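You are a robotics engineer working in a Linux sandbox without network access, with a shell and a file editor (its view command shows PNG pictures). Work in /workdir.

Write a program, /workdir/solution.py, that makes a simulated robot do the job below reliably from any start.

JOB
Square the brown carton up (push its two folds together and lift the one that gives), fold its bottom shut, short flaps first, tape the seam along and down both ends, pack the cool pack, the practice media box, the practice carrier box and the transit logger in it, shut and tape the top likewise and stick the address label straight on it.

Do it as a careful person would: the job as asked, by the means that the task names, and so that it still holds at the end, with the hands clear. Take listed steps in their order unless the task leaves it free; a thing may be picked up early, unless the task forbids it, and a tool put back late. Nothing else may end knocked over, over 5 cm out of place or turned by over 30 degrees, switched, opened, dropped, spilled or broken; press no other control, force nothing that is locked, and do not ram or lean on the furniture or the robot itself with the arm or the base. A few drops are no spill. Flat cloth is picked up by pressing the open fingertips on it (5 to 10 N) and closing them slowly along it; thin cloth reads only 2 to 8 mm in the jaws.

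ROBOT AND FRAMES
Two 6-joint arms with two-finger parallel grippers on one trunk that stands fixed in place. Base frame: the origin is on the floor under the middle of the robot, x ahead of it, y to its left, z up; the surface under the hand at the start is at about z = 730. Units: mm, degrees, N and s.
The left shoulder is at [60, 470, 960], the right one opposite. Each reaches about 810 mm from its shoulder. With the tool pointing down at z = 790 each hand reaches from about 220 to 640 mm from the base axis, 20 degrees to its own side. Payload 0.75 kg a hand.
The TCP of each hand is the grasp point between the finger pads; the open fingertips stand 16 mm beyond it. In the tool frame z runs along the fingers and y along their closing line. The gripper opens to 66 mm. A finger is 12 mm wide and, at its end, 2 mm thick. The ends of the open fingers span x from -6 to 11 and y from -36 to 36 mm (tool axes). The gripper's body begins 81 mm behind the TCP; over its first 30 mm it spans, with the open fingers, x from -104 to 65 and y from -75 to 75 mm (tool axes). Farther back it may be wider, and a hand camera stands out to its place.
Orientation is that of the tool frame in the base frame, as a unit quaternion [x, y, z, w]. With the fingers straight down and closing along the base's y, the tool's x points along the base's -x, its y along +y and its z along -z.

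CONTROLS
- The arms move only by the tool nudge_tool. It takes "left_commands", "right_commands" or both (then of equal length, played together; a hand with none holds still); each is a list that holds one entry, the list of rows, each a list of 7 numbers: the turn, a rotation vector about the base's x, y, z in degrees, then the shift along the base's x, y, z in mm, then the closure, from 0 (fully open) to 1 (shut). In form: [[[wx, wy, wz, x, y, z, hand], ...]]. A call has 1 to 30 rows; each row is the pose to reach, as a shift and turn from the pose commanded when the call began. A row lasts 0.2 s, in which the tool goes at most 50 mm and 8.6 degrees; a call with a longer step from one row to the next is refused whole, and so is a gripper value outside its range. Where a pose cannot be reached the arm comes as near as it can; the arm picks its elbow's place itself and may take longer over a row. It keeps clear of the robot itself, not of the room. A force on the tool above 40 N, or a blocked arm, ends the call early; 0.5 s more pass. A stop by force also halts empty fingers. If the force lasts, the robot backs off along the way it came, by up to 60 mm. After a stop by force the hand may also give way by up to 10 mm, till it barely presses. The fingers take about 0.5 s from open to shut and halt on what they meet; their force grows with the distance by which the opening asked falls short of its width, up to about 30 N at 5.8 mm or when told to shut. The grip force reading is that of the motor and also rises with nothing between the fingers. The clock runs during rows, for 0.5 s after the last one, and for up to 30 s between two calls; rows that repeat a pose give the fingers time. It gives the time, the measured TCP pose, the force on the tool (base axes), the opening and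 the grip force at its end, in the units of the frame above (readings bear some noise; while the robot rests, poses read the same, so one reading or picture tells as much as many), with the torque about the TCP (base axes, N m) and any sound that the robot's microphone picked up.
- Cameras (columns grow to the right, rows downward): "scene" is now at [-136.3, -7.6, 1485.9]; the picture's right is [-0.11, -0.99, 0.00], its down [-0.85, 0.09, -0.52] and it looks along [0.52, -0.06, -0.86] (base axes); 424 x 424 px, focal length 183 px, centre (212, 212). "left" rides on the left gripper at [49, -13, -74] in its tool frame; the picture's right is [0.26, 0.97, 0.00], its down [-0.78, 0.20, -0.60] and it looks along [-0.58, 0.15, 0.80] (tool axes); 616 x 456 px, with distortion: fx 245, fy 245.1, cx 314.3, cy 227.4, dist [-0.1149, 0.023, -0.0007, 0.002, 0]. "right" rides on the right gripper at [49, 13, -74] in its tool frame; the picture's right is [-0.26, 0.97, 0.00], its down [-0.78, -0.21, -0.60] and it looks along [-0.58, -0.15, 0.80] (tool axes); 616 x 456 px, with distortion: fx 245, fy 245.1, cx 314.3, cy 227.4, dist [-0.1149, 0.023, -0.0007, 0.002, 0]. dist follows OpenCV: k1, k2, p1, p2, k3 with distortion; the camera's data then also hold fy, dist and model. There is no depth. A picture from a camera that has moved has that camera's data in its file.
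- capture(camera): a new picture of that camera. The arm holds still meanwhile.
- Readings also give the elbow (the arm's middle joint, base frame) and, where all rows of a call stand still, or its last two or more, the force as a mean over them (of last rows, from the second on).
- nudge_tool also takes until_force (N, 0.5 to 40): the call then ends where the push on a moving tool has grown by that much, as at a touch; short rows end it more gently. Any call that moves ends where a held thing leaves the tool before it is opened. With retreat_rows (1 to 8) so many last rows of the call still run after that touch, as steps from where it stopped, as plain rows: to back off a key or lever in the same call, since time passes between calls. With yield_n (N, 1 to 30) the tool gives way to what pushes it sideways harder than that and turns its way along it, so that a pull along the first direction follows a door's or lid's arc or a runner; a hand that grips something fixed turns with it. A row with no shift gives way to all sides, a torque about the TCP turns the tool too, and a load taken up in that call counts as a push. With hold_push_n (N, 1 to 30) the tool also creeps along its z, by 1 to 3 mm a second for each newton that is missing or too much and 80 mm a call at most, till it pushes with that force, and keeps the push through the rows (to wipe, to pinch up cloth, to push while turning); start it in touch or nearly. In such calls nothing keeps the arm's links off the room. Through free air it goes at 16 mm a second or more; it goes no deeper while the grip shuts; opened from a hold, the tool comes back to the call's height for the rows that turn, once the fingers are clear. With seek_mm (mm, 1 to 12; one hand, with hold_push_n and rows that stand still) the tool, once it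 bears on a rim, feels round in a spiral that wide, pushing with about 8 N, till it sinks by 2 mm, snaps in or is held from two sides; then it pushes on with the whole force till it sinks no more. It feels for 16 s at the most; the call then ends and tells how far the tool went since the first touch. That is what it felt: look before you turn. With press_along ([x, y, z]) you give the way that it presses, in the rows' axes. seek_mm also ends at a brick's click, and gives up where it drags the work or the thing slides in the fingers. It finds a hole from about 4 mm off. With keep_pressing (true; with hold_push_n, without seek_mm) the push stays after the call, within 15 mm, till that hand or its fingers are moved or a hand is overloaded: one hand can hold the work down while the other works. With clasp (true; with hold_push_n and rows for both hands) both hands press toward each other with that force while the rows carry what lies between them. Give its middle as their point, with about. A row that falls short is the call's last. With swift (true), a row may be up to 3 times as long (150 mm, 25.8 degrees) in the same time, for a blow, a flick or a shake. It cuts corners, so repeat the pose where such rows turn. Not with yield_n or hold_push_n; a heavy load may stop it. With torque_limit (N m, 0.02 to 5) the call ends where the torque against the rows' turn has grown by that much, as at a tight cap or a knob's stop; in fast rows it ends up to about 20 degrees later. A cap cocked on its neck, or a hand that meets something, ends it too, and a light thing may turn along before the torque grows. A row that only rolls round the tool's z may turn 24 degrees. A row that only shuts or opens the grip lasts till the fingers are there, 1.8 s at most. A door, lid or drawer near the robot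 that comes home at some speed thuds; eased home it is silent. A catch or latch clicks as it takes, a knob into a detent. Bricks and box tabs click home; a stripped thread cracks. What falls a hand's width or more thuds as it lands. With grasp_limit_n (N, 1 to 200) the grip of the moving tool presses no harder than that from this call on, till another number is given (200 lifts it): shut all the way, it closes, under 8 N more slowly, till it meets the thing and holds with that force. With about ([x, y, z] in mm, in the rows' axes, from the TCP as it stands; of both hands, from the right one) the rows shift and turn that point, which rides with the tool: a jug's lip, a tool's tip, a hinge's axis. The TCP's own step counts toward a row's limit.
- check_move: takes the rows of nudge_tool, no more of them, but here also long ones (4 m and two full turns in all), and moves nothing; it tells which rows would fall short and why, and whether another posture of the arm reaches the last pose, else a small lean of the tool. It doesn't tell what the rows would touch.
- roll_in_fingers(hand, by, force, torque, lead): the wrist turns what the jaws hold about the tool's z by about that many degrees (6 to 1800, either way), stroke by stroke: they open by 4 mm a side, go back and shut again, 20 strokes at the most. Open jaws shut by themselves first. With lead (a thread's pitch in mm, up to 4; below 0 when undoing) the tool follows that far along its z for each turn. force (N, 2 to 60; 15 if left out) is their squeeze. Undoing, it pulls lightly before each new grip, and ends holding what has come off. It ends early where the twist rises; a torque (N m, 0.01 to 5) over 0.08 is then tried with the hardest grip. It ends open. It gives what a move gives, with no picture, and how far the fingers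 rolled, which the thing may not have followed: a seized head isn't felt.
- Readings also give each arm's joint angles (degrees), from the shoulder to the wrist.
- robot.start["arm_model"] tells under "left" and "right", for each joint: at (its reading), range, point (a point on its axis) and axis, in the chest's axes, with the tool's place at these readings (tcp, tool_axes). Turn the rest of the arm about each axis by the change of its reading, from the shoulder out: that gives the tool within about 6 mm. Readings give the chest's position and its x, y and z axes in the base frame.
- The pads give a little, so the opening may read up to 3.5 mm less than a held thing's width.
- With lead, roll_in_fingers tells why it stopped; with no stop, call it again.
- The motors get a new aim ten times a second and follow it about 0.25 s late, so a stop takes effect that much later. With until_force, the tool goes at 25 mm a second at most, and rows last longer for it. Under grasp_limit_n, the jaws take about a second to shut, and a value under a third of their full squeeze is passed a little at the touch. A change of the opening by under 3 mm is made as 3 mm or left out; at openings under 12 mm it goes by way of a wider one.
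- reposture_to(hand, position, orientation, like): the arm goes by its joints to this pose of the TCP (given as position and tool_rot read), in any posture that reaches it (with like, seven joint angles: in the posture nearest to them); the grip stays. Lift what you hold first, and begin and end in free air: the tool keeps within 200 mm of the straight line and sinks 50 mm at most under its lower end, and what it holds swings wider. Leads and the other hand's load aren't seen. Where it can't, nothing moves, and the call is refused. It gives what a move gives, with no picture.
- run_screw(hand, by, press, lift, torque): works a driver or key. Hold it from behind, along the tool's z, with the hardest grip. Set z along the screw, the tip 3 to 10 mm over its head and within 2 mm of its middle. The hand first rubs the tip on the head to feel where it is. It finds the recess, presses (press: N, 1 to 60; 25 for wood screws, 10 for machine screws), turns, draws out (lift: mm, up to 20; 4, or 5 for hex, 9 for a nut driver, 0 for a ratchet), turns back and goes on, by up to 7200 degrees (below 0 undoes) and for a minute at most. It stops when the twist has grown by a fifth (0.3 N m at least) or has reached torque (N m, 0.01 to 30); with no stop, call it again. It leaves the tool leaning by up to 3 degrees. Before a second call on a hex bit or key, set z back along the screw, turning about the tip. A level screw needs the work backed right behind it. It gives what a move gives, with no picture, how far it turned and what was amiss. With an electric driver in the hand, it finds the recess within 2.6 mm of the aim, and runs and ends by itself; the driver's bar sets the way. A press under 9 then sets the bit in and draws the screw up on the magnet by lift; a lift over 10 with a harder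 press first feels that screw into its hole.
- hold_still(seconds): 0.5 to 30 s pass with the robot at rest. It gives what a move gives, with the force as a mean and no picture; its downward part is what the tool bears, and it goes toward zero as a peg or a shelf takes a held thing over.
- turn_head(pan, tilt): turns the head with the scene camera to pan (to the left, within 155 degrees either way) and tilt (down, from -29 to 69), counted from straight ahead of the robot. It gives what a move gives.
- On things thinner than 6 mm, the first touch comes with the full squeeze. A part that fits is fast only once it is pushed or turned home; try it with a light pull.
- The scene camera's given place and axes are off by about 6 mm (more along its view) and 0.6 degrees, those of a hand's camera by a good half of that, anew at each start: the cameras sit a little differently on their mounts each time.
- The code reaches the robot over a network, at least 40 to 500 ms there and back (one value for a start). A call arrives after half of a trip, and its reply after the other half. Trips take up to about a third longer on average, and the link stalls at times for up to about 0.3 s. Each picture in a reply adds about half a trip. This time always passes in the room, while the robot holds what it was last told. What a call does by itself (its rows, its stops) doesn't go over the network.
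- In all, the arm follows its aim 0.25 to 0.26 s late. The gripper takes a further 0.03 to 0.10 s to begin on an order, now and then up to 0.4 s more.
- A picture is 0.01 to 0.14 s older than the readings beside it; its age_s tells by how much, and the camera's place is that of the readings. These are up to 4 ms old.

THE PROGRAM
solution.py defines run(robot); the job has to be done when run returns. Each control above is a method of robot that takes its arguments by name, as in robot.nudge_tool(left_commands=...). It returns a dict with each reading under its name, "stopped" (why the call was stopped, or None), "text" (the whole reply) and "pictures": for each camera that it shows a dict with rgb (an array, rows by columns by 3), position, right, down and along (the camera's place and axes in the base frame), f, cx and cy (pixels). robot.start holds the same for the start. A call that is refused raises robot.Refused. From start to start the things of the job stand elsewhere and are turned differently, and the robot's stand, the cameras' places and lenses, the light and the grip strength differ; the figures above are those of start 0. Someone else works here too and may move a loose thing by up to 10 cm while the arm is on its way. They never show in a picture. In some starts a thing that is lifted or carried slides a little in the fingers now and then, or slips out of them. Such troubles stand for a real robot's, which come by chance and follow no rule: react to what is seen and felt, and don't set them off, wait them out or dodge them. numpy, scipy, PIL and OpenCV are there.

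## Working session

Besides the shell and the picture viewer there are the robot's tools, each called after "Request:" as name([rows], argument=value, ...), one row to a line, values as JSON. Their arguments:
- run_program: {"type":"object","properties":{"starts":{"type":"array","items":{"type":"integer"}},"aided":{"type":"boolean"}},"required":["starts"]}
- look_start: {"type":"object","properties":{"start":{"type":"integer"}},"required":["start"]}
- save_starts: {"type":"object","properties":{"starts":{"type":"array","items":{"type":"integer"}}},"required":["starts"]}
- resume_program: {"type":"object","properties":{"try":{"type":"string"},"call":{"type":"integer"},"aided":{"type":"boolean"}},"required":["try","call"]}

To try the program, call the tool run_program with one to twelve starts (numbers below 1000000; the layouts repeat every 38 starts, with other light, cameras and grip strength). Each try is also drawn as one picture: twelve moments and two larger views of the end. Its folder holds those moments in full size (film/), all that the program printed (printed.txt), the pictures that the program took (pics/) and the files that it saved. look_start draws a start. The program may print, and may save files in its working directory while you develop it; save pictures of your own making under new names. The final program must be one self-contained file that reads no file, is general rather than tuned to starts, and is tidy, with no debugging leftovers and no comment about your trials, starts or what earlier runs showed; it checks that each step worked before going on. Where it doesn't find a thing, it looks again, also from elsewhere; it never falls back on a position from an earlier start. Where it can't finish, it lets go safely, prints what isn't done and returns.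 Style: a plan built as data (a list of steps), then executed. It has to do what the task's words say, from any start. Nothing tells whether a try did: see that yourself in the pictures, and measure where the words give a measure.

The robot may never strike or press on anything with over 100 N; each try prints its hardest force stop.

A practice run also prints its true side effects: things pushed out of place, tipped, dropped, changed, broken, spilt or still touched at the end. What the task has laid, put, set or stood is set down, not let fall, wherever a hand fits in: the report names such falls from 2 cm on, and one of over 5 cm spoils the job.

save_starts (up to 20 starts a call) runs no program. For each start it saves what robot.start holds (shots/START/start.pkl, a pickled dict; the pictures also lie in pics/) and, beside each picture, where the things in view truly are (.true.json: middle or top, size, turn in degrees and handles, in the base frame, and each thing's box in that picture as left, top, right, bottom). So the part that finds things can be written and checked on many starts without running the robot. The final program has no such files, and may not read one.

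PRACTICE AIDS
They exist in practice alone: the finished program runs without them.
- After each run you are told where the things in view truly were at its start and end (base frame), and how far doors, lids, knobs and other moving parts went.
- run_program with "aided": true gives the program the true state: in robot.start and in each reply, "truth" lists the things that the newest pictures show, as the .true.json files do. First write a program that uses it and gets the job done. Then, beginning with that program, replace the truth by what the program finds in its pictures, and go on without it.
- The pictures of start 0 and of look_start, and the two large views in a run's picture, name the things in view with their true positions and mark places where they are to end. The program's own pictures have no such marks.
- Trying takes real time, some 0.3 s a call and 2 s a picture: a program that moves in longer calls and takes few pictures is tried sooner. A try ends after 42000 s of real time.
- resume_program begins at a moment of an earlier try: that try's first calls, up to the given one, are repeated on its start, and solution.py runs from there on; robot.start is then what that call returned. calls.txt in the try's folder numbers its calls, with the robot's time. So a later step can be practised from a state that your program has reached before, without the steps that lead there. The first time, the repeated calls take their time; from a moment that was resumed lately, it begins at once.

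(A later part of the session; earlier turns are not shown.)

```bash
cd /workdir && sed -i '/self.dbg = /d' src/h_tape.py && cat src/d_rig.py src/f_job.py
```

```text
# ---------------------------------------------------------------- the robot

ROOM = Place(0, 0, 0)
TABLE_TOP = Block(ROOM, (0, -999, -99), (999, 999, 0))
STAND_PLATE = Block(ROOM, (-999, -595, 30), (180, 595, 103))


class Rig:
    """Moves the arms and takes pictures. A station is a dict that gives a Pose for each arm that is to move."""

    def __init__(self, robot):
        self.robot = robot
        self.left, self.right = self.arms = Arm("left"), Arm("right")
        self.cameras = {arm: Camera(arm.name, arm) for arm in self.arms}
        self.cameras["scene"] = Camera("scene")
        self.heard = ""
        self.reply = None
        self.read(robot.start)
        for arm in self.arms:
            arm.find_aim()
            arm.start_afresh(OPEN)

    def read(self, reply):
        self.reply = reply
        self.heard += "".join(f" {value}" for key, value in reply.items() if "sound" in key or "heard" in key)
        for arm in self.arms:
            arm.read(reply)

    def look(self, *cameras):
        cameras = [self.cameras[key] for key in cameras]
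        return [View(camera, self.robot.capture(camera=camera.name)["pictures"][camera.name]) for camera in cameras]

    def play(self, track, **options):
        """Send a track (for each row, each arm's aim and closure) to the robot."""
        while track:
            origin = {arm: arm.pose(arm.aim) for arm in track[0]}
            last, rows, sent = dict(origin), {arm: [] for arm in origin}, []
            while track and len(sent) < 30:
                poses = {arm: arm.pose(*order) for arm, order in track[0].items()}
                if any(norm(pose.p - last[arm].p) > 49 or norm(turn_of(pose.R @ last[arm].R.T)) > 8.4
                       for arm, pose in poses.items()):
                    track.insert(0, {arm: ((arm.aim + aim) / 2, grip) for arm, (aim, grip) in track[0].items()})
                    continue
                for arm, pose in poses.items():
                    row = (*turn_of(pose.R @ origin[arm].R.T), *(pose.p - origin[arm].p), pose.grip)
                    rows[arm].append([float(value) for value in row])
                    arm.aim = track[0][arm][0]
                last = poses
                sent.append(track.pop(0))
            self.read(self.robot.nudge_tool(**{arm.name + "_commands": [rows[arm]] for arm in rows}, **options))
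            stopped = self.reply["stopped"] or ""
            if stopped or "short by" in self.reply["text"]:
                for arm in self.arms:
                    arm.find_aim()
                losers = [arm for arm in self.arms if len(arm.carried) and f"{arm.name} hand): the held thing left" in stopped]
                for arm in losers:
                    arm.load, arm.carried = NO_LOAD
                if "the held thing left" in stopped and not losers:
                    done = np.argmin([sum(norm(aim - arm.aim) for arm, (aim, _) in row.items()) for row in sent])
                    track = sent[done:] + track
                    continue
                if stopped or track or max(norm(arm.pose(arm.aim).p - last[arm].p) for arm in rows) > 15:
                    for arm in self.arms:
                        arm.start_afresh(arm.goal.grip)
                    kind = Overload if "force" in stopped and not losers else Trouble
                    raise kind(stopped.split(";")[0].split(" (the")[0] or "a pose was out of reach")

    def move(self, *stations, speed=30.0, turn=6.0, hold=0, **options):
        """Go through the stations on straight lines, at speed mm and turn degrees a row at the most."""
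        arms = [arm for arm in self.arms if any(arm in station for station in stations)]
        track = []
        for station in stations:
            legs = {arm: (arm.goal, station.get(arm, arm.goal)) for arm in arms}
            turns = {arm: turn_of(b.R @ a.R.T) for arm, (a, b) in legs.items()}
            rows = max(max(norm(b.p - a.p + 1.2 * (b.force - a.force)) / speed, norm(turns[arm]) / turn)
                       for arm, (a, b) in legs.items())
            for share in np.linspace(0, 1, int(rows + 0.999) + 1 + (rows < 0.001))[1:]:
                track.append({})
                for arm, (a, b) in legs.items():
                    pose = Pose(a.p + (b.p - a.p) * share, rotation(turns[arm] * share) @ a.R,
                                a.grip if b.grip is None else b.grip, a.force + (b.force - a.force) * share,
                                b.lever if b.force.any() else a.lever)
                    track[-1][arm] = arm.command(arm.joints(pose, arm.goal_q), pose)
        self.play(track + track[-1:] * hold, **options)

    def settle(self, *arms, within=2.0, tries=3):
        """Take up what the soft joints have left of the last move. For hands in free air only."""
        for _ in range(tries):
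            row = {}
            for arm in arms:
                if arm.miss() > within:
                    miss = np.clip(arm.goal_q - arm.q, -2, 2)
                    miss *= abs(miss) > 0.07
                    arm.bias = np.clip(arm.bias + miss, -2, 2)
                    arm.slack = np.where(miss * arm.slack < 0, 0.6 * np.sign(miss), arm.slack)
                    row[arm] = arm.command(arm.goal_q, arm.goal)
            if not row:
                return
            self.play([row])

    def bear_down(self, arm):
        """Press harder till the hand is as low as it should be. Gives what it still lacks."""
        for _ in range(3):
            lack = arm.now.p[2] - arm.goal.p[2]
            if lack > 3.5:
                self.move({arm: arm.goal._replace(force=arm.goal.force - Z * min(0.5 * lack, 2.5))})
        return arm.now.p[2] - arm.goal.p[2]

    def route(self, arm, end, obstacles):
        """A way through joint space to end that keeps the hand off the obstacles and off the other hand."""
        other = self.arms[arm is self.left]
        other_hand = other.surface(other.goal)[::5]

        def clearance(q):
            points = arm.surface(arm.pose(q))
            between = np.linalg.norm(points[::5, None] - other_hand, axis=2).min() - 45
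            gaps = between, STAND_PLATE.gap(points) - 25, *(block.gap(points) for block in [TABLE_TOP, *obstacles])
            return np.minimum(gaps, 30)

        def raised(q, by):
            return q - vec(0, by, 0, 0, 0, 0)

        def worst(way):
            return min((clearance(q) - enough).min()
                       for a, b in zip(way, way[1:]) for q in np.linspace(a, b, int(abs(a - b).max() / 7) + 3))

        start = arm.goal_q
        enough = np.minimum(clearance(start), clearance(end)) - 3
        rated = []
        for first, last in ((0, 0), (0, 12), (12, 0), (12, 12), (0, 25), (25, 0), (25, 25), (40, 40)):
            way = [start, raised(start, first), raised(end, last), end]
            rated.append((worst(way), way))
            if rated[-1][0] >= 0:
                break
        return max(rated, key=lambda entry: entry[0])[1]

    def travel(self, station, obstacles, speed=42.0, turn=7.5):
        """Go to a station through joint space, round the obstacles."""
        ways = {}
        for arm, pose in station.items():
            way = self.route(arm, arm.joints(pose), obstacles)
            way = np.vstack([np.linspace(a, b, 25) for a, b in zip(way, way[1:])])
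            poses = [arm.pose(q) for q in way]
            steps = [max(norm(a.p - b.p) / speed, norm(turn_of(a.R @ b.R.T)) / turn, abs(change).max() / 10, 1e-6)
                     for a, b, change in zip(poses, poses[1:], np.diff(way, axis=0))]
            ways[arm] = way, np.cumsum([0, *steps])
            arm.bias = arm.bias * 0.5
        rows = int(max(marks[-1] for _, marks in ways.values())) + 2
        pace = np.cumsum([min(1, 0.35 * min(row + 1, rows + 1 - row)) for row in range(rows + 1)])
        track = [{} for _ in pace]
        for arm, (way, marks) in ways.items():
            grip = arm.goal.grip if station[arm].grip is None else station[arm].grip
            for row, share in zip(track, pace / pace[-1]):
                q = vec(*(np.interp(share * marks[-1], marks, joint) for joint in way.T))
                row[arm] = arm.command(q, arm.pose(q, grip))
        self.play(track)
        for arm in station:
            arm.refine_aim()


# ---------------------------------------------------------------- what is known, and keeping it up to date

LEAFLET_ZONE = Block(ROOM, (665, -420, 0), (999, 330, 275))
CALIBRATION_POSTURES = (((55, 10, 60, 5, 80, 45), (50, -10, 60, -20, 85, 95)),
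                        ((50, -10, 125, -40, 45, -20), (60, -5, 140, -95, 70, 45)),
                        ((35, 5, 70, 0, 65, -10), (55, 0, 130, -65, 60, 60)),
                        ((15, -20, 125, 45, 35, -10), (40, 15, 70, -20, 45, 55)),
                        ((-10, -20, 110, 70, 80, 15), (10, -15, 80, 0, 70, 25)),
                        ((-5, 5, 60, 55, 105, 20), (10, -25, 120, 55, 70, 20)))
LOOKOUTS = {"left": (((330, 380, 1080), (430, 280, 740)), ((400, 290, 1100), (470, 110, 740)), ((380, 520, 1060), (400, 450, 740))),
            "right": (((330, -470, 1080), (420, -440, 760)), ((400, -380, 1100), (450, -260, 740)), ((360, -620, 1060), (380, -580, 780)))}


class Job:
    """The robot, and where the things are."""

    def __init__(self, robot):
        self.rig = Rig(robot)
        self.places = {}
        self.box = None
        self.held = {}  # for each arm that holds something, how to put it down again
        self.moved_aside = set()
        self.attempt = 0
        self.heap = 0  # how much higher than planned things may lie in the carton
        self.flat_spot = self.folding_spot = self.table_edge = None

    def obstacles(self, but=None):
        blocks = [block for thing, place in self.places.items() if thing is not but for block in thing.blocks(place)]
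        return [LEAFLET_ZONE, *blocks] + ([self.box.block()] if self.box else [])

    def travel(self, station, **pace):
        self.rig.travel(station, self.obstacles(), **pace)

    def park(self, *arms, lookout=0):
        poses = {arm: camera_at(arm, *np.array(LOOKOUTS[arm.name][lookout]), Y * arm.side) for arm in arms}
        self.travel({arm: pose.gripping(SHUT if arm in self.held else OPEN) for arm, pose in poses.items()})

    def find(self, thing, *arms, retreat=()):
        """Look for a thing from where the hands are and, if need be, from elsewhere."""
        for lookout in (None, 1, 2, 0):
            if lookout == 1:
                self.rig.move(*retreat, speed=20)
            if lookout is not None:
                self.park(*arms, lookout=lookout)
            place = locate(thing, self.rig.look("scene", *arms), self.places.get(thing))
            if place:
                turns = round((place.yaw - self.places.get(thing, place).yaw) / 180)
                self.places[thing] = place._replace(yaw=place.yaw - 180 * turns)
                return self.places[thing]
        raise Trouble(f"the {thing.name} is not to be seen")

    def see_box(self, **steps):
        box, agreement = self.box.fitted(self.rig.look("scene", *(arm for arm in self.rig.arms if arm not in self.held)), **steps)
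        if agreement < 0.85:
            raise Trouble("the carton does not stand as it should")
        self.box = box
        return box

    def approach(self, thing, *stations, within=2.0, **steps):
        """Go up to a thing (None is the opened carton) by way of stations, each a function of the thing's place.

        The thing is looked at from each station. If it has been moved, the hands go back and begin anew.
        """
        for _ in range(5):
            trail = []
            for station in stations:
                before = self.places[thing] if thing else self.box
                poses = station(before)
                if trail:
                    self.rig.move(poses, speed=20 if len(trail) == 1 else 10)
                else:
                    self.travel(poses)
                now = self.find(thing, *poses, retreat=trail[::-1]) if thing else self.see_box(**steps)
                there = all(norm(arm.goal.p - pose.p) < 20 for arm, pose in poses.items())
                if not there or Place(*now[:3]).distance(Place(*before[:3])) > (12 if trail else 25):
                    break
                if trail:
                    if any(arm.miss() > 12 for arm in poses):
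                        raise Trouble("something is in the hands' way")
                    self.rig.settle(*poses, within=within, tries=2)
                trail.append(poses)
            else:
                return now
            if there:
                self.rig.move(*trail[::-1], speed=20)
        raise Trouble("things keep moving")


def survey(job):
    rig = job.rig
    views = rig.look(*rig.arms)
    for postures in CALIBRATION_POSTURES:
        rig.travel({arm: arm.pose(vec(*q), OPEN) for arm, q in zip(rig.arms, postures)}, [])
        views += rig.look(*rig.arms)
    half_view = bearing(200, rig.robot.start["pictures"]["scene"]["f"])
    rig.read(rig.robot.turn_head(pan=-5, tilt=float(71 - half_view)))  # the lens resolves best near its edge
    job.park(*rig.arms)
    views += rig.look("scene", *rig.arms)
    if calibrate(list(rig.cameras.values()), views) > 0.6:
        raise Trouble("the cameras do not agree")
    for arm in rig.arms:
        arm.read(rig.reply)
        arm.start_afresh(OPEN)
    for view in views[-3:]:
        view.camera.white = table_colour(view)
    for thing, arm in [(FLAT, rig.left), (GUN, rig.right), (LABEL, rig.right), *((item, rig.left) for item in ITEMS)]:
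        job.places[thing] = locate(thing, [view for view in views[-3:] if view.camera.arm in (arm, None)]) or job.find(thing, arm)
    choose_spots(job)


def choose_spots(job):
    roll = job.places[GUN].world((124, 27, 0))
    job.flat_spot = Place(390, max(roll[1] + 363, -45), 0)
    job.folding_spot = Place(365, max(job.flat_spot.y - 25, -40), 3)
    job.table_edge = max(job.places[item].y + item.width / 2 for item in ITEMS) + 35


# ---------------------------------------------------------------- handling the things to pack

Grasp = namedtuple("Grasp", "turn lean offset")  # about the vertical, about the closing line, and along the item


def hand_on(item, place, grasp, roll=0.0):
    R = rot_y(roll) @ rot_x(-grasp.lean) @ rot_z(-90) @ DOWN
    point = (0, grasp.offset, min(max(item.height, 22), 32))
    return place._replace(yaw=place.yaw + grasp.turn).pose(point, R, grip=closure(item.width + 14))


def easiest(job, item, choices):
    """Of pairs of place and grasp, the one that leaves the left hand most room: that room, the pair, the hand's pose."""
    arm, blocks, rated = job.rig.left, job.obstacles(but=item), []
    for (place, grasp), roll in itertools.product(choices, (0, 12, -12)):
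        pose = hand_on(item, place, grasp, roll)
        points = hand_points(pose.grip) @ pose.R.T + pose.p
        reach = min(min(arm.margin(q), q[4] - 14) for q in (arm.joints(pose), arm.joints(pose.shifted(Z * 75)))) - 3
        room = min(8, reach, STAND_PLATE.gap(points) - 28, *(block.gap(points) + 3 for block in blocks))
        rated.append((room - 0.3 * abs(roll) - 0.05 * abs(grasp.lean) + 0.01 * reach, room, place, grasp, pose))
    return max(rated, key=lambda entry: entry[0])[1:]


def pick(job, item, grasps):
    """Take an item off the table with the left hand. Gives the grasp used."""
    rig, arm = job.rig, job.rig.left
    chosen = []

    def above(place):
        _, _, grasp, pose = easiest(job, item, [(place, grasp) for grasp in grasps])
        chosen.append(grasp)
        return {arm: pose.shifted(Z * 75)}

    def lower(by):
        return lambda place: {arm: easiest(job, item, [(place, chosen[-1])])[3].shifted(Z * by)}

    place = job.approach(item, above, lower(32), lower(0))
    pose = arm.goal
    rig.move({arm: pose.gripping(SHUT)}, hold=4, grasp_limit_n=10)
    check_hold(arm, item)
    del job.places[item]
    job.held[arm] = item, place, pose
    arm.carried = (place.world(corners(*item.bulk[0])) - pose.p) @ pose.R
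    arm.load = (1.0, ZERO)
    rig.move({arm: arm.goal.shifted(Z * 75)}, speed=15)
    check_hold(arm, item)
    return chosen[-1]


def check_hold(arm, item):
    if not -6 < arm.gap - item.width < 4:
        raise Trouble(f"the {item.name} is not squarely in the fingers")


def set_down(job, arm, pose):
    """Lower what the hand holds from just above the pose, let go and rise."""
    rig = job.rig
    rig.move({arm: pose.shifted(Z * 14).gripping(SHUT)}, speed=14)
    rig.settle(arm, tries=2)
    rig.move({arm: pose.gripping(SHUT)}, speed=5)
    del job.held[arm]
    arm.load, arm.carried = NO_LOAD
    rig.move({arm: pose}, hold=2, grasp_limit_n=200)
    rig.move({arm: pose.shifted(Z * 75)}, speed=18)


def footprint(item, place):
    return place.world(skin(*item.bulk[0], pitch=25))


def move_aside(job, item, keep_clear):
    """Put an item on a free and handy part of the table."""
    others = job.obstacles(but=item)

    def room(place):
        points = footprint(item, place)
        gaps = [min(block.gap(points) for block in others) - 18, min(block.gap(points) for block in keep_clear),
                job.table_edge - points[:, 1].max(), points[:, 0].min() - 270]
        return min(*gaps, 20) + 0.1 * min(gaps[0], 40) - 0.01 * abs(place.x - 420)

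    spots = itertools.product(range(310, 571, 20), range(230, int(job.table_edge), 15), (0, 45, 90, 135))
    spots = sorted(itertools.starmap(Place, spots), key=room)[-4:]
    grasp = pick(job, item, [Grasp(turn, lean, 0) for turn in (90, -90) for lean in (0, 15, -15, 30, -30)])
    _, spot, _, pose = easiest(job, item, [(spot._replace(yaw=spot.yaw + turn), grasp) for spot in spots for turn in (0, 180)])
    job.travel({job.rig.left: pose.shifted(Z * 65).gripping(SHUT)}, speed=30)
    check_hold(job.rig.left, item)
    set_down(job, job.rig.left, pose)
    job.places[item] = spot
    job.moved_aside.add(item)


def working_room(job):
    """Where the carton and the left hand need to be."""
    y = job.flat_spot.y
    return [Block(ROOM, (0, -300, -50), (540, max(y + 175, 200), 300)), Block(ROOM, (0, -300, 28), (500, y + 310, 300)),
            Block(ROOM, (305, -300, 16), (420, job.folding_spot.y + 275, 300))]


def clear_room(job):
    keep_clear = working_room(job) + [Block(place, (-135, -258, -50), (135, 120, 99)) for place in sliding_way(job)[1:]]
    for item in sorted(ITEMS, key=lambda item: -item.height):
        depth = -min(block.gap(footprint(item, job.places[item])) for block in keep_clear)
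        if depth > (25 if item in job.moved_aside else 4):
            move_aside(job, item, keep_clear)


def pack(job, item, y, floor, lean, offset):
    """Put an item into the carton, y along it and floor above the table."""
    rig, arm = job.rig, job.rig.left
    grasps = [Grasp(turn, lean, offset) for turn in (90, -90)]
    if job.attempt and (job.box.holds(job.places[item], 22) or job.box.holds(job.find(item, arm))):
        del job.places[item]
        job.heap = 14
        return
    floor += job.heap
    if easiest(job, item, [(job.places[item], grasp) for grasp in grasps])[0] < 0:
        move_aside(job, item, working_room(job)[:1])
    pick(job, item, grasps)

    def inside(box, lift=0.0, tip=0.0):
        pose = hand_on(item, Place(*box.middle.world((0, y, 0))[:2], box.yaw, floor), Grasp(0, lean + tip, offset))
        return pose.shifted(Z * lift).gripping(SHUT) if lift else pose

    over = 222 - floor
    box = job.approach(None, lambda box: {arm: inside(box, over, 12)}, near=8, far=8)
    check_hold(arm, item)
    rig.move({arm: inside(box, over - 45, 4)}, speed=20)
    rig.settle(arm)
    rig.move({arm: inside(box, 60)}, speed=20)
    pose = inside(box)
    set_down(job, arm, pose)
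    rig.move({arm: inside(box, over - 45, 4).gripping(pose.grip)}, {arm: inside(box, over, 12).gripping(pose.grip)})
```

```bash
cd /workdir && cat src/g_carton.py src/i_label.py src/z_plan.py
```

```text
# ---------------------------------------------------------------- opening the flat carton

def sliding_way(job):
    """Places through which the flat carton gets to its spot without brushing the tape gun."""
    start = job.places[FLAT]
    gun = job.places[GUN].world(np.vstack([disc(124, 27, 5, 53)[0], skin((-62, 0, 5), (70, 11, 5))]))
    way = [start]
    for share in np.linspace(0, 1, 7)[1:]:
        place = start.toward(job.flat_spot, share)
        while FLAT.blocks(place)[0].gap(gun) < 8:
            place = place._replace(y=place.y + 3)
        way.append(place)
    return way


def slide_flat(job):
    rig = job.rig

    def hands(place, start, z, press=0.0, drag=0.0):
        station = {}
        for arm, along in zip(rig.arms, (78, -130)):
            spot = (np.clip(0.5 * (390 - start.world((0, along, 0))[0]), -35, 50), along, z)
            x, y, _ = max((end.world(spot) - arm.shoulder for end in (start, job.flat_spot)), key=norm)
            R = rot_z(bearing(y, x) - start.yaw / 2) @ rot_y(-np.clip((np.hypot(x, y) - 535) / 3.5, 6, 28)) @ DOWN
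            onward = unit(job.flat_spot.world(spot) - start.world(spot)) @ place.R
            station[arm] = place.tip(spot, R, onward * drag - Z * press)
        return station

    for _ in range(4):
        clear_room(job)
        start = job.approach(FLAT, lambda place: hands(place, place, 85))
        if start.distance(job.flat_spot) < 16:
            return
        way = sliding_way(job)
        rig.move(hands(start, start, 28), speed=20)
        rig.move(hands(start, start, 10, 4), speed=6)
        rig.move(*(hands(place, start, 10, 4, 3) for place in way), speed=9, turn=2.5)
        rig.move(hands(way[-1], start, 85), speed=15)
        job.places[FLAT] = way[-1]
        job.find(FLAT, *rig.arms)
    raise Trouble("the flat carton does not follow the fingers")


def buckle(job):
    """Push the folds together and lift the right one. Gives the carton's place and where the folds' fingers stood."""
    rig, (left, right) = job.rig, job.rig.arms

    def hands(flat, left_tip, right_tip, left_force=ZERO, right_force=ZERO):
        return {left: flat.tip(left_tip, sideways(left, 22), left_force), right: flat.tip(right_tip, sideways(right, 0), right_force)}

    def tips():
        return [flat.local(arm.now.tip) * (0, 1, 1) for arm in rig.arms]

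    flat = job.approach(FLAT, *(lambda flat, z=z: hands(flat, (0, 126, z), (0, -280, z)) for z in (85, 22)))
    if flat.distance(job.flat_spot) > 25:
        raise Trouble("the flat carton is off its spot")
    rig.move(hands(flat, (0, 126, 0), (0, -280, -3), (0, 0, -5)), speed=5)
    pin, heel = tips()
    if max(pin[2], heel[2]) > 7:
        raise Trouble("a finger came down on the carton")
    rig.move(hands(flat, pin, heel + Z * 4, (0, 0, -8)))
    heel[1] = pin[1] - 388

    def squeeze(push, lift=0, press=0):
        return hands(flat, pin, heel + (0, lift ** 2 / 500, lift), (0, -0.7 * push, -10), (0, push, -press))

    rig.move(squeeze(3, 4), squeeze(4, press=5), squeeze(8, press=4), speed=3.5)
    heel = tips()[1]
    push = min(16 + 1.5 * job.attempt, 21)
    rig.move(squeeze(8, 18), speed=3)
    span = np.subtract(*tips())[1]
    rig.move(squeeze(push, 18), speed=4, hold=3)
    rig.move(squeeze(push, 45), squeeze(14, 68), speed=3.5)
    if span - np.subtract(*tips())[1] < 12.5:
        rig.move(squeeze(3, 4), hands(flat, pin + (0, 5, 15), heel + (0, -12, 15)), speed=8)
        raise Trouble("neither fold gave")
    return flat, pin, heel


def open_up(job):
    """Raise the fold that has given till the carton stays open."""
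    rig, (left, right) = job.rig, job.rig.arms

    def fold(angle, push=0.0, off=ZERO):
        c, s = cos_sin(angle)
        return {right: flat.tip(heel + (0, 150 * (1 - c), 150 * s - angle / 10) + off, sideways(right, 0), Y * push)}

    if not job.box:
        slide_flat(job)
        flat, pin, heel = buckle(job)
        del job.places[FLAT]
        job.box = Box(*flat.world((0, pin[1] - 195, 0))[:2], flat.yaw, 0, -90, -64, 0, 0, 0, 0, ON_FLAPS).resting()
        rig.move({left: flat.tip(pin, sideways(left, 28), (0, -1, -5)), **fold(38, 2)}, speed=8)
        rig.move(*(fold(angle, 1) for angle in (45, 56, 67, 80, 67, 56, 45)), speed=12)
        rig.move({left: flat.tip(pin + (0, 15, 40), sideways(left, 28)), **fold(45, off=(0, -45, 15))}, speed=12)
    job.box, agreement = job.box.fitted(rig.look("scene", *rig.arms), shear=8)
    if job.box.shear < -74 or agreement < 0.85:
        job.box, job.places[FLAT] = None, job.flat_spot
        raise Trouble("the carton has stayed flat")


def square_up(job):
    """Bend the lying carton as far past square as it goes, for it springs back.

    The right hand pushes its upper corner against the left hand at its lower one. Before that has to make way,
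    the right hand bears down, so that the table holds the carton.
    """
    rig, (left, right) = job.rig, job.rig.arms

    def base(box):
        return Place(*box.middle.world(-Y * HALF_WIDTH * cos_sin(box.shear)[1])[:2], box.yaw)

    def pin(box, off=ZERO, press=0.0):
        return {left: base(box).tip(vec(0, 127, 4) + off, sideways(left, 37), -press * vec(0, 0.2, 1))}

    def corner(box, angle, off=ZERO, force=ZERO):
        c, s = cos_sin(angle)
        return {right: base(box).tip(vec(0, -105 - 146 * c, 150 * s - 12) + off, rot_x(21) @ DOWN, force, finger=-1)}

    def squat(box):
        return max(box.shear + 85, 29.5)

    def hands(out, up):
        return lambda box: {**pin(box, (0, out / 3, up + 20)), **corner(box, squat(box), (0, -out, up))}

    if job.attempt and abs(job.see_box(shear=8).shear) < 20:
        return
    if abs(base(job.box).y - job.flat_spot.y) > 110:
        raise Trouble("the carton has slid too near the other things")
    box = job.approach(None, hands(40, 50), hands(21, 0), shear=8)
    rig.move(pin(box, press=3.5), speed=5)
    rig.move(*(corner(box, angle, force=Y) for angle in np.linspace(squat(box), 89, 6)), speed=9)
    off = ZERO
    for _ in range(7):
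        span = base(box).local(left.now.tip)[1] - base(box).local(right.now.tip)[1]
        lack = vec(0, span - 196, 26 - (right.now.p[2] - right.goal.p[2]))
        if lack.max() < 4:
            break
        off = off + np.clip(lack, 0, 10) * (0, 0.8, -1)
        rig.move(corner(box, 89, off, Y), speed=4)
    height = right.now.p[2]
    rig.move(*(pin(box, way) for way in ((0, 12, 8), (0, 70, 80), (0, 180, 200))), speed=20)
    if right.now.p[2] < height - 8:
        rig.move(corner(box, 75, (0, -10, 20)), corner(box, 90, (0, -80, 60)), speed=12)
        job.box = box._replace(**Place(*base(box).world(Y * 30)[:2], box.yaw)._asdict(), shear=-55).resting()
        raise Trouble("the carton slid out from under the finger")
    rig.move(*(corner(box, angle, off + Z * max(0.7 * (angle - 115), 0), Y) for angle in np.linspace(96, 137, 7)), speed=8)
    rig.move(corner(box, 125, Z * 26), corner(box, 95, (0, -15, 44)), corner(box, 90, (0, -80, 60)), speed=12)
    job.box = box._replace(**Place(*base(box).world(Y * -15)[:2], box.yaw)._asdict(), shear=-12).resting()
    if abs(job.see_box(shear=6).shear) > 25:
        raise Trouble("the carton sprang back out of square")


# ---------------------------------------------------------------- carrying the carton between the hands

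def clasp(arm, middle, turn, tilt, gap=0.0, force=0.0, spot=ZERO, roll=0.0, spin=0.0, grip=OPEN):
    """Fingertips against an end wall of the carton, which is turned by turn about its middle."""
    R = turn @ rot_y(roll) @ sideways(arm, 90 - tilt) @ rot_z(spin)
    inward = -arm.side * turn[:, 1]
    edge = np.clip(29 * R[:, 0] @ inward, -5, 5)
    return middle.pose(turn @ spot - inward * (HALF_LENGTH + gap), R, vec(edge, 0, FINGER), inward * force, grip)


def raised(place, by):
    return place._replace(z=place.z + by)


def stand_up(job):
    """Turn the lying carton so that its bottom flaps point up."""
    rig, (left, right) = job.rig, job.rig.arms

    def hands(middle, angle, gap=0.0, force=7.0):
        shared = dict(middle=middle, turn=rot_y(angle), gap=gap, force=0 if gap else force, spot=Z * 26)
        return {left: clasp(left, tilt=16, roll=-45, **shared),
                right: clasp(right, tilt=16 * (1 - angle / 45), roll=45, spin=180, **shared)}

    start = job.approach(None, lambda box: hands(raised(box.middle, 80), 0, 60), lambda box: hands(box.middle, 0, 25), shear=4).middle
    end = job.folding_spot._replace(z=ON_FLAPS)
    rig.move(hands(start, 0), speed=6)
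    rig.move(hands(raised(start, 30), 0), speed=10)
    rig.move(*(hands(raised(end, 50), angle) for angle in range(0, 91, 15)), hands(raised(end, 12), 90), speed=14, turn=5)
    rig.move(hands(raised(end, -3), 90), speed=4)
    rig.move(hands(end, 90, 25), hands(raised(end, 120), 90, 90), speed=15)
    job.box = job.box._replace(**end._asdict(), pitch=0)
    job.see_box(shear=4)


def slide_box(job, spot, within):
    """Slide the standing carton to a spot."""
    rig = job.rig

    def hands(middle, gap=0.0):
        relief = np.clip(3 * (job.box.yaw - 18), 0, 45)  # keeps the left wrist off its stops
        return {arm: clasp(arm, middle, rot_z(job.box.shear), tilt, gap, 0 if gap else 6, Z * (33 - roll / 2), roll, 180)
                for arm, tilt, roll in zip(rig.arms, (16, 26), (relief, 0))}

    for _ in range(3):
        if job.box.middle.distance(spot) < within:
            return
        start = job.approach(None, lambda box: hands(raised(box.middle, 70), 55), lambda box: hands(box.middle, 22)).middle
        end = spot._replace(z=start.z)
        rig.move(hands(start), speed=6)
        rig.move(hands(raised(start, 3)), hands(raised(end, 3)), speed=8, turn=2)
        rig.move(hands(end), speed=5)
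        rig.move(hands(end, 25), hands(raised(end, 70), 55), speed=15)
        job.box = job.box._replace(**end._asdict())
        job.see_box()
    if job.box.middle.distance(spot) > 2 * within:
        raise Trouble("the carton does not slide to its spot")


def turn_over(job):
    """Set the carton on its taped bottom: the left hand turns it, the shut right one is the pivot."""
    rig, (left, right) = job.rig, job.rig.arms

    def hands(middle, angle, gap=0.0):
        force, turn = 0 if gap else 7, rot_y(-angle) @ rot_z(job.box.shear)
        pivot = turn @ (0, -HALF_LENGTH, -19) + Y * HALF_LENGTH
        return {left: clasp(left, middle, turn, 14 * cos_sin(angle)[0], gap, force, Z * -19),
                right: clasp(right, middle, np.eye(3), 14, gap, force, pivot, spin=180, grip=SHUT)}

    start = job.approach(None, lambda box: hands(raised(box.middle, 100), 0, 70), lambda box: hands(box.middle, 0, 25)).middle
    end = job.folding_spot._replace(z=ON_BOTTOM)
    high = end._replace(z=180)
    rig.move(hands(start, 0), speed=6)
    rig.move(hands(raised(start, 40), 0), hands(high, 0), speed=10, turn=2)
    rig.move(*(hands(high, angle) for angle in range(15, 181, 15)), turn=5)
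    rig.move(hands(raised(end, 15), 180), speed=10)
    rig.move(hands(raised(end, -2), 180), speed=4)
    rig.move(hands(raised(end, 4), 180, 25), hands(raised(end, 160), 180, 70), speed=15)
    job.box = Box(*end, 0, -job.box.shear, 0, 0, 0, 0, ON_BOTTOM)
    job.see_box()


# ---------------------------------------------------------------- the flaps

LOCKING = 19  # from this fold on, a long flap keeps the short ones down


def inspect(job):
    """Look at the carton from both ends. Flaps are taken to be folded no farther than the pictures prove."""
    job.travel({arm: job.box.lid.tip((0, 185 * arm.side, 55), sideways(arm, 80)) for arm in job.rig.arms})
    views, free = job.rig.look("scene", *job.rig.arms), dict.fromkeys(FLAPS, 24)
    box, agreement = job.box.fitted(views, **free)
    if agreement < 0.9:
        raise Trouble("the carton does not stand as it should")
    least, _ = box._replace(near=min(box.near, 0), far=min(box.far, 0)).fitted(views, x=0, y=0, yaw=0, near=16, far=16)
    job.box = box._replace(**{flap: min(getattr(box, flap), getattr(least, flap), 90) for flap in FLAPS})
    return views


def spread_flaps(job):
    """Bend the long flaps outward, to let the hand in."""
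    rig = job.rig

    def hands(box, angle, back=0.0, up=0.0):
        c, s = cos_sin(angle)
        station = {}
        for arm in rig.arms:
            mirror = vec(-arm.side, 1, 1)
            outward = vec(c, 0, -s) * mirror
            point = vec(75 + 55 * s, 0, 55 * c + up) * mirror - outward * (back + 4)
            R = rot_y(arm.side * (12 - angle / 10)) @ sideways(arm, 40)
            station[arm] = box.rim.tip(point, R, ZERO if back else outward * 4.5, SHUT)
        return station

    box = job.approach(None, lambda box: hands(box, 0, 16, 70))
    rig.move(hands(box, 0, 16), speed=25)
    rig.settle(*rig.arms)
    rig.move(*(hands(box, angle) for angle in (0, 15, 30, 45)), speed=8)
    rig.move(hands(box, 5, 10), hands(box, 0, 12, 70), speed=15)
    job.box = box._replace(near=-14, far=-14)
    inspect(job)
    if max(job.box.near, job.box.far) > -6:
        raise Trouble("the long flaps do not stay apart")


def fold_short_flaps(job):
    rig = job.rig

    def hands(box, angle, out=0.0, up=0.0):
        radius = np.interp(angle, (30, 60, 90, 120), (55, 52, 42, 36)) + up
        lean = np.interp(angle, (0, 30, 60, 90, 120), (78, 55, 30, 22, 18))
        c, s = cos_sin(angle)
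        off = out + 3 + 5 * abs(cos_sin(angle + lean)[0])
        push = 0 if out else (40 + 1.5 * angle) / radius
        return {arm: box.rim.tip((0, arm.side * (110 - radius * s + off * c), radius * c + off * s - 3.75), sideways(arm, lean),
                                 -push * vec(0, arm.side * c, s)) for arm in rig.arms}

    slide_box(job, job.folding_spot, 30)
    box = job.approach(None, lambda box: hands(box, 0, 60, 20), lambda box: hands(box, 0, 22), shear=3, near=8, far=8)
    rig.move(*(hands(box, angle) for angle in range(0, 91, 10)), speed=8, turn=4)
    rig.move(hands(box, 108), speed=4)
    rig.move(hands(box, 90), hands(box, 60), hands(box, 45, 20), hands(box, 40, 50, 80), speed=15)
    job.box = box._replace(left=50, right=50, shear=np.clip(box.shear, -2.4, 2.4))
    inspect(job)
    if min(job.box.left, job.box.right) < 33:
        raise Trouble("the short flaps do not stay folded")


def on_long_flap(box, side, angle, y, R, radius=56.0, off=0.0, press=0.0, finger=0):
    """Fingertips on the outside of the near (-1) or far (1) long flap, bending it to the angle, or off it."""
    c, s = cos_sin(angle)
    outward = vec(side * c, 0, s)
    point = vec(side * (77 - radius * s), y, radius * c) + outward * (3 + off)
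    force = ZERO if off else -outward * min(45 + 2.9 * angle, 226) / radius - Z * press
    return box.rim.tip(point, R, force, OPEN if finger else SHUT, finger)


def fold_far_flap(job):
    """Both hands hold the short flaps down while the right one rolls the far flap over them; the left one creases it."""
    rig, (left, right) = job.rig, job.rig.arms

    def near_hand(box, point, lean=55, force=ZERO):
        return {left: box.rim.tip(point, rot_z(-14) @ sideways(left, lean), force)}

    def far_hand(box, point, roll=0, force=ZERO):
        return {right: box.rim.tip(point, rot_y(-min(1.1 * roll, 22)) @ sideways(right, 52) @ rot_z(-roll), force, finger=-1)}

    def astride(box, y, z):
        near, far = (55 * cos_sin(min(fold, 0))[1] for fold in (box.near, box.far))
        return {**near_hand(box, (near - 74, y, z + 5)), **far_hand(box, (34 - far, -y, z))}

    def crease(angle, radius=56, **contact):
        return {left: on_long_flap(box, 1, angle, 25, sideways(left, 12), radius, finger=-1, **contact)}

    if job.box.far > LOCKING:
        return
    slide_box(job, job.folding_spot, 35)
    box = job.approach(None, lambda box: astride(box, 120, 110), near=8, far=8)
    rig.move(astride(box, 84, 50), speed=20)
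    rig.move({**near_hand(box, (-74, 84, 26)), **far_hand(box, (25, -86, 22))}, speed=8)
    rig.settle(left, right, tries=2)
    rig.move({**near_hand(box, (-74, 84, -8), force=(0, 0, -10)), **far_hand(box, (25, -86, -8), 0, (0, 0, -11))}, speed=8)
    rig.move(*(far_hand(box, (25, -86, -8), roll, (-roll / 30, 0, -11)) for roll in (20, 40, 57)), turn=4)
    rig.move(near_hand(box, (-70, 84, 90), 40), crease(45, off=35), speed=15)
    rig.move(crease(45, off=12), speed=12)
    rig.settle(left)
    rig.move(crease(45), crease(60, press=1.5), speed=6)
    rig.bear_down(left)
    rig.move(*(far_hand(box, (x, -86, -8), roll, (0, 0, -1)) for x, roll in ((20, 40), (18, 18))), turn=4)
    rig.move(far_hand(box, (14, -90, 8), 18), far_hand(box, (5, -140, 16), 18), speed=6)
    rig.move({**crease(75, 54, press=2), **far_hand(box, (5, -160, 25), 18)}, crease(90, 52, press=5), speed=6)
    rig.move(crease(70, 54), crease(45, off=5), near_hand(box, (5, 45, 90), 25), speed=12)
    job.box = box._replace(far=47, left=88, right=88)
    inspect(job)
    if job.box.far <= LOCKING:
        raise Trouble("the far flap does not stay over the short ones")


def fold_near_flap(job):
    """The left hand holds the far flap and with it the carton down, the right one folds."""
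    rig, (left, right) = job.rig, job.rig.arms

    def hand(arm, box, angle, **contact):
        return {arm: on_long_flap(box, arm.side, angle, 30 * arm.side, sideways(arm, 28), **contact)}

    def hands(box, off):
        return {**hand(left, box, box.far, off=off), **hand(right, box, box.near, off=off + 8)}

    def sweep(arm, start, press):
        return [hand(arm, box, angle, radius=62 - angle / 9, press=press * (angle == 90)) for angle in np.linspace(start, 90, 6)]

    slide_box(job, job.folding_spot, 40)
    box = job.approach(None, lambda box: {arm: pose.shifted(Z * 40) for arm, pose in hands(box, 20).items()}, near=6, far=6)
    rig.move(hands(box, 12), speed=15)
    rig.settle(left, right, tries=2)
    rig.move(*sweep(left, box.far, 6), *sweep(right, box.near, 3), speed=7)
    rig.move(*({**hand(left, box, angle, off=off), **hand(right, box, angle, off=off)} for angle, off in ((70, 0), (45, 8), (30, 50))),
             speed=12)
    job.box = box._replace(near=47, far=47)
    inspect(job)
    if min(job.box.near, job.box.far) < 38:
        raise Trouble("the long flaps spring back too far")


# ---------------------------------------------------------------- the label

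LABEL_SPOT = vec(-6, 0, 0)  # on the carton's top
PINCH = vec(-46, 22, 0)  # where the fingertips hold the label
HANG = vec(24, -40, 72)  # where they are, from there, when the drooping label's lowest corner touches down
FEEDER_TOP = 76


def pinching(label, heading, back=0.0, up=0.0, grip=SHUT, pitch=55):
    """The right hand at the label's corner, one finger above it and one below."""
    return label.tip(PINCH + Z * up - rot_z(heading) @ X * back, frame(rot_z(heading) @ rot_y(pitch) @ X, -X), grip=grip)


def pressing(arm, label, x=110, z=70, force=0.0):
    return {arm: label.tip((x, 0, z), rot_z(-115) @ sideways(arm, 52), -Z * force, SHUT)}


def label_spot(box):
    return Place(*box.lid.world(LABEL_SPOT)[:2], box.yaw + 90, box.lid.z)


def see_label(job):
    """How far the label's lengthwise and its crosswise lines are turned against the carton. They agree if it lies flat."""
    view, = job.rig.look(job.rig.left)
    x, y = np.meshgrid(np.arange(-68, 68, 0.5), np.arange(-85, 85, 0.5))
    top = job.box.lid.world(np.dstack([x, y, 0 * x]))
    paper = sample(evidence(view, "brown"), view, top) < -0.5
    if paper.sum() / 4 < 1500:
        raise Trouble("the address label is not on the carton")
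    slope_y, slope_x = np.gradient(cv2.GaussianBlur(sample(channels(view)[2], view, top), (0, 0), 2))
    directions, weights = bearing(slope_y, slope_x) % 180, slope_x ** 2 + slope_y ** 2
    votes = np.histogram(directions, 180, (0, 180), weights=weights)[0]
    turns = np.arange(-40, 40)
    smooth = sum(np.roll(votes, by) * (6 - abs(by)) for by in range(-5, 6))
    return [turns[smooth[turns + square].argmax()] + 0.5 for square in (0, 90)]


def take_label(job):
    rig, arm = job.rig, job.rig.right

    def heading(place):
        def room(angle):
            points = arm.surface(pinching(raised(place, FEEDER_TOP), angle, 40))
            return min(STAND_PLATE.gap(points), 32)

        return max((-85, -95, -105, -115), key=room)

    def hand(place, back, up, grip=closure(31), pitch=55):
        return {arm: pinching(raised(place, FEEDER_TOP), heading(place), back, up, grip, pitch)}

    place = job.approach(LABEL, lambda place: hand(place, -10, 115, OPEN, 62))
    rig.move(hand(place, 38, 45), hand(place, 38, 0), speed=14)
    rig.settle(arm)
    rig.move(hand(place, 0, 0), speed=5)
    rig.settle(arm)
    rig.move(hand(place, 0, 3, SHUT), hold=5)
    rig.move(hand(place, 0, 125, SHUT), speed=7)
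    if fit(LABEL.model, place[:3], (3, 3, 3), rig.look("scene", arm), pull=40)[1] > LABEL.likeness:
        raise Trouble("the address label has stayed on its feeder")
    job.held[arm] = LABEL, place, heading(place)
    arm.carried = corners((0, -55, -80), (85, 25, 0)) @ place.R.T @ arm.goal.R + Z * FINGER


def stick_label(job):
    """The right hand lays the label down; the left one holds it there while the right one lets go."""
    rig, (left, right) = job.rig, job.rig.arms

    def laying(up, back=0.0, grip=SHUT):
        return {right: pinching(aim, heading, back, up, grip, 42)}

    def hanging(share, up=9.0):
        return {right: laying(up)[right].shifted(aim.R @ (HANG * (share ** 2, share ** 2, share)))}

    if right not in job.held:
        take_label(job)
    heading = job.held[right][2]
    for _ in range(3):
        aim = spot = label_spot(job.see_box())
        job.travel({**hanging(1, 45), **pressing(left, spot)}, speed=20, turn=4)
        if label_spot(job.box.fitted(rig.look("scene"))[0]).distance(spot) < 14:
            break
        job.park(left, right)
    rig.move(hanging(1, 22), speed=8)
    rig.settle(right)
    rig.move(*map(hanging, np.linspace(1, 0, 9)), speed=4)
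    for _ in range(2):
        lengthwise, crosswise = see_label(job)
        if abs(lengthwise) < 2 + abs(lengthwise - crosswise) / 2:
            break
        aim = aim._replace(yaw=aim.yaw - lengthwise)
        rig.move(hanging(0.1), hanging(0), speed=4, turn=2)
    rig.move(pressing(left, spot, 25, 25), speed=15)
    rig.move(pressing(left, spot, 25, -2, 9), speed=5, hold=3)
    del job.held[right]
    right.load, right.carried = NO_LOAD
    rig.move(laying(14, 0, 0.75), hold=2)
    rig.move(laying(18, 45, 0.75), speed=4)
    rig.move({**laying(90, 60, 0.75), **pressing(left, spot)}, speed=12)
    job.park(right)
    see_label(job)


def smooth_label(job):
    """Press the label on all over."""
    rig, (left, right) = job.rig, job.rig.arms

    def hand(box, x, z, force=0.0):
        return {right: label_spot(box).tip((x, 4, z), rot_z(-90) @ sideways(right, 20), -Z * force, closure(44))}

    box = job.approach(None, lambda box: {**pressing(left, label_spot(box)), **hand(box, -90, 50)})
    for x in (42, 14, -14, -42):
        rig.move(hand(box, x, 15), speed=20)
        rig.move(hand(box, x, -2, 8), speed=7, hold=2)
        rig.move(hand(box, x, 18), speed=10)
    rig.move(hand(box, -90, 50), speed=15)
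    job.see_box()
    if abs(np.mean(see_label(job))) > 8:
        raise Trouble("the address label sits askew")


# ---------------------------------------------------------------- the plan

def stand_back(job):
    job.park(*job.rig.arms)


Step = namedtuple("Step", "name action arguments tries", defaults=((), 3))
PLAN = [
    Step("calibrate and find the things", survey),
    Step("open the flat carton", open_up, tries=5),
    Step("square it up", square_up),
    Step("stand it bottom up", stand_up),
    Step("fold the short bottom flaps", fold_short_flaps),
    Step("fold the far bottom flap", fold_far_flap),
    Step("fold the near bottom flap", fold_near_flap),
    Step("tape the bottom", tape_seam),
    Step("turn the carton over", turn_over),
    Step("spread the top flaps", spread_flaps),
    Step("pack the cool pack", pack, (COOL_PACK, 50, 7, 0, -14)),
    Step("pack the practice media box", pack, (MEDIA_BOX, -55, 7, 25, 15)),
    Step("pack the practice carrier box", pack, (CARRIER_BOX, 50, 7 + COOL_PACK.height, 0, -14)),
    Step("pack the transit logger", pack, (LOGGER, -52, 7 + MEDIA_BOX.height, 25, 12)),
    Step("fold the short top flaps", fold_short_flaps),
    Step("fold the far top flap", fold_far_flap),
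    Step("fold the near top flap", fold_near_flap),
    Step("tape the top", tape_seam),
    Step("stick the address label on", stick_label),
    Step("smooth the label down", smooth_label, tries=2),
    Step("take the hands clear", stand_back),
]


def let_go(job):
    """Put down what the hands hold and take them clear of the work."""
    rig = job.rig
    for arm, (thing, place, pose) in list(job.held.items()):
        if not len(arm.carried) or thing is not LABEL and arm.gap < 8:
            x, y, _ = ZERO if thing is LABEL else arm.now.p - pose.p
            job.places[thing] = place._replace(x=place.x + x, y=place.y + y)
            arm.load, arm.carried = NO_LOAD
            del job.held[arm]
    grips = {arm: SHUT if arm in job.held else min(arm.goal.grip, closure(arm.gap + 12)) for arm in rig.arms}
    rig.move({arm: arm.now.gripping(grips[arm]) for arm in rig.arms}, speed=8)
    rig.move({arm: arm.goal.shifted(Z * 8 - arm.goal.R[:, 2] * 25) for arm in rig.arms}, speed=8)
    rig.move({arm: arm.goal.shifted(Z * np.clip(1000 - arm.goal.p[2], 0, 90) + Y * 25 * arm.side) for arm in rig.arms}, speed=15)
    for arm, (thing, *_) in list(job.held.items()):
        if thing is not LABEL:
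            put_back(job, arm)
    job.park(*rig.arms)


def take_stock(job):
    """See what has become of the carton."""
    if job.box:
        job.box = job.box.fitted(job.rig.look("scene", *job.rig.arms), shear=4)[0]
        if not job.box.pitch and not job.held:
            inspect(job)


def succeeds(name, action, *arguments):
    try:
        action(*arguments)
    except Exception as trouble:  # whatever has gone wrong, the hands have to let go
        print(f"{name}: {trouble}")
        return False
    return True


def perform(job, step):
    for job.attempt in range(step.tries):
        if succeeds(step.name, step.action, job, *step.arguments):
            return True
        if succeeds("letting go", let_go, job) or succeeds("letting go", let_go, job):
            succeeds("looking again", take_stock, job)
    return False


def run(robot):
    job = Job(robot)
    for index, step in enumerate(PLAN):
        if not perform(job, step):
            print("Not done:", "; ".join(step.name for step in PLAN[index:]))
            return
    print("Done.")
```

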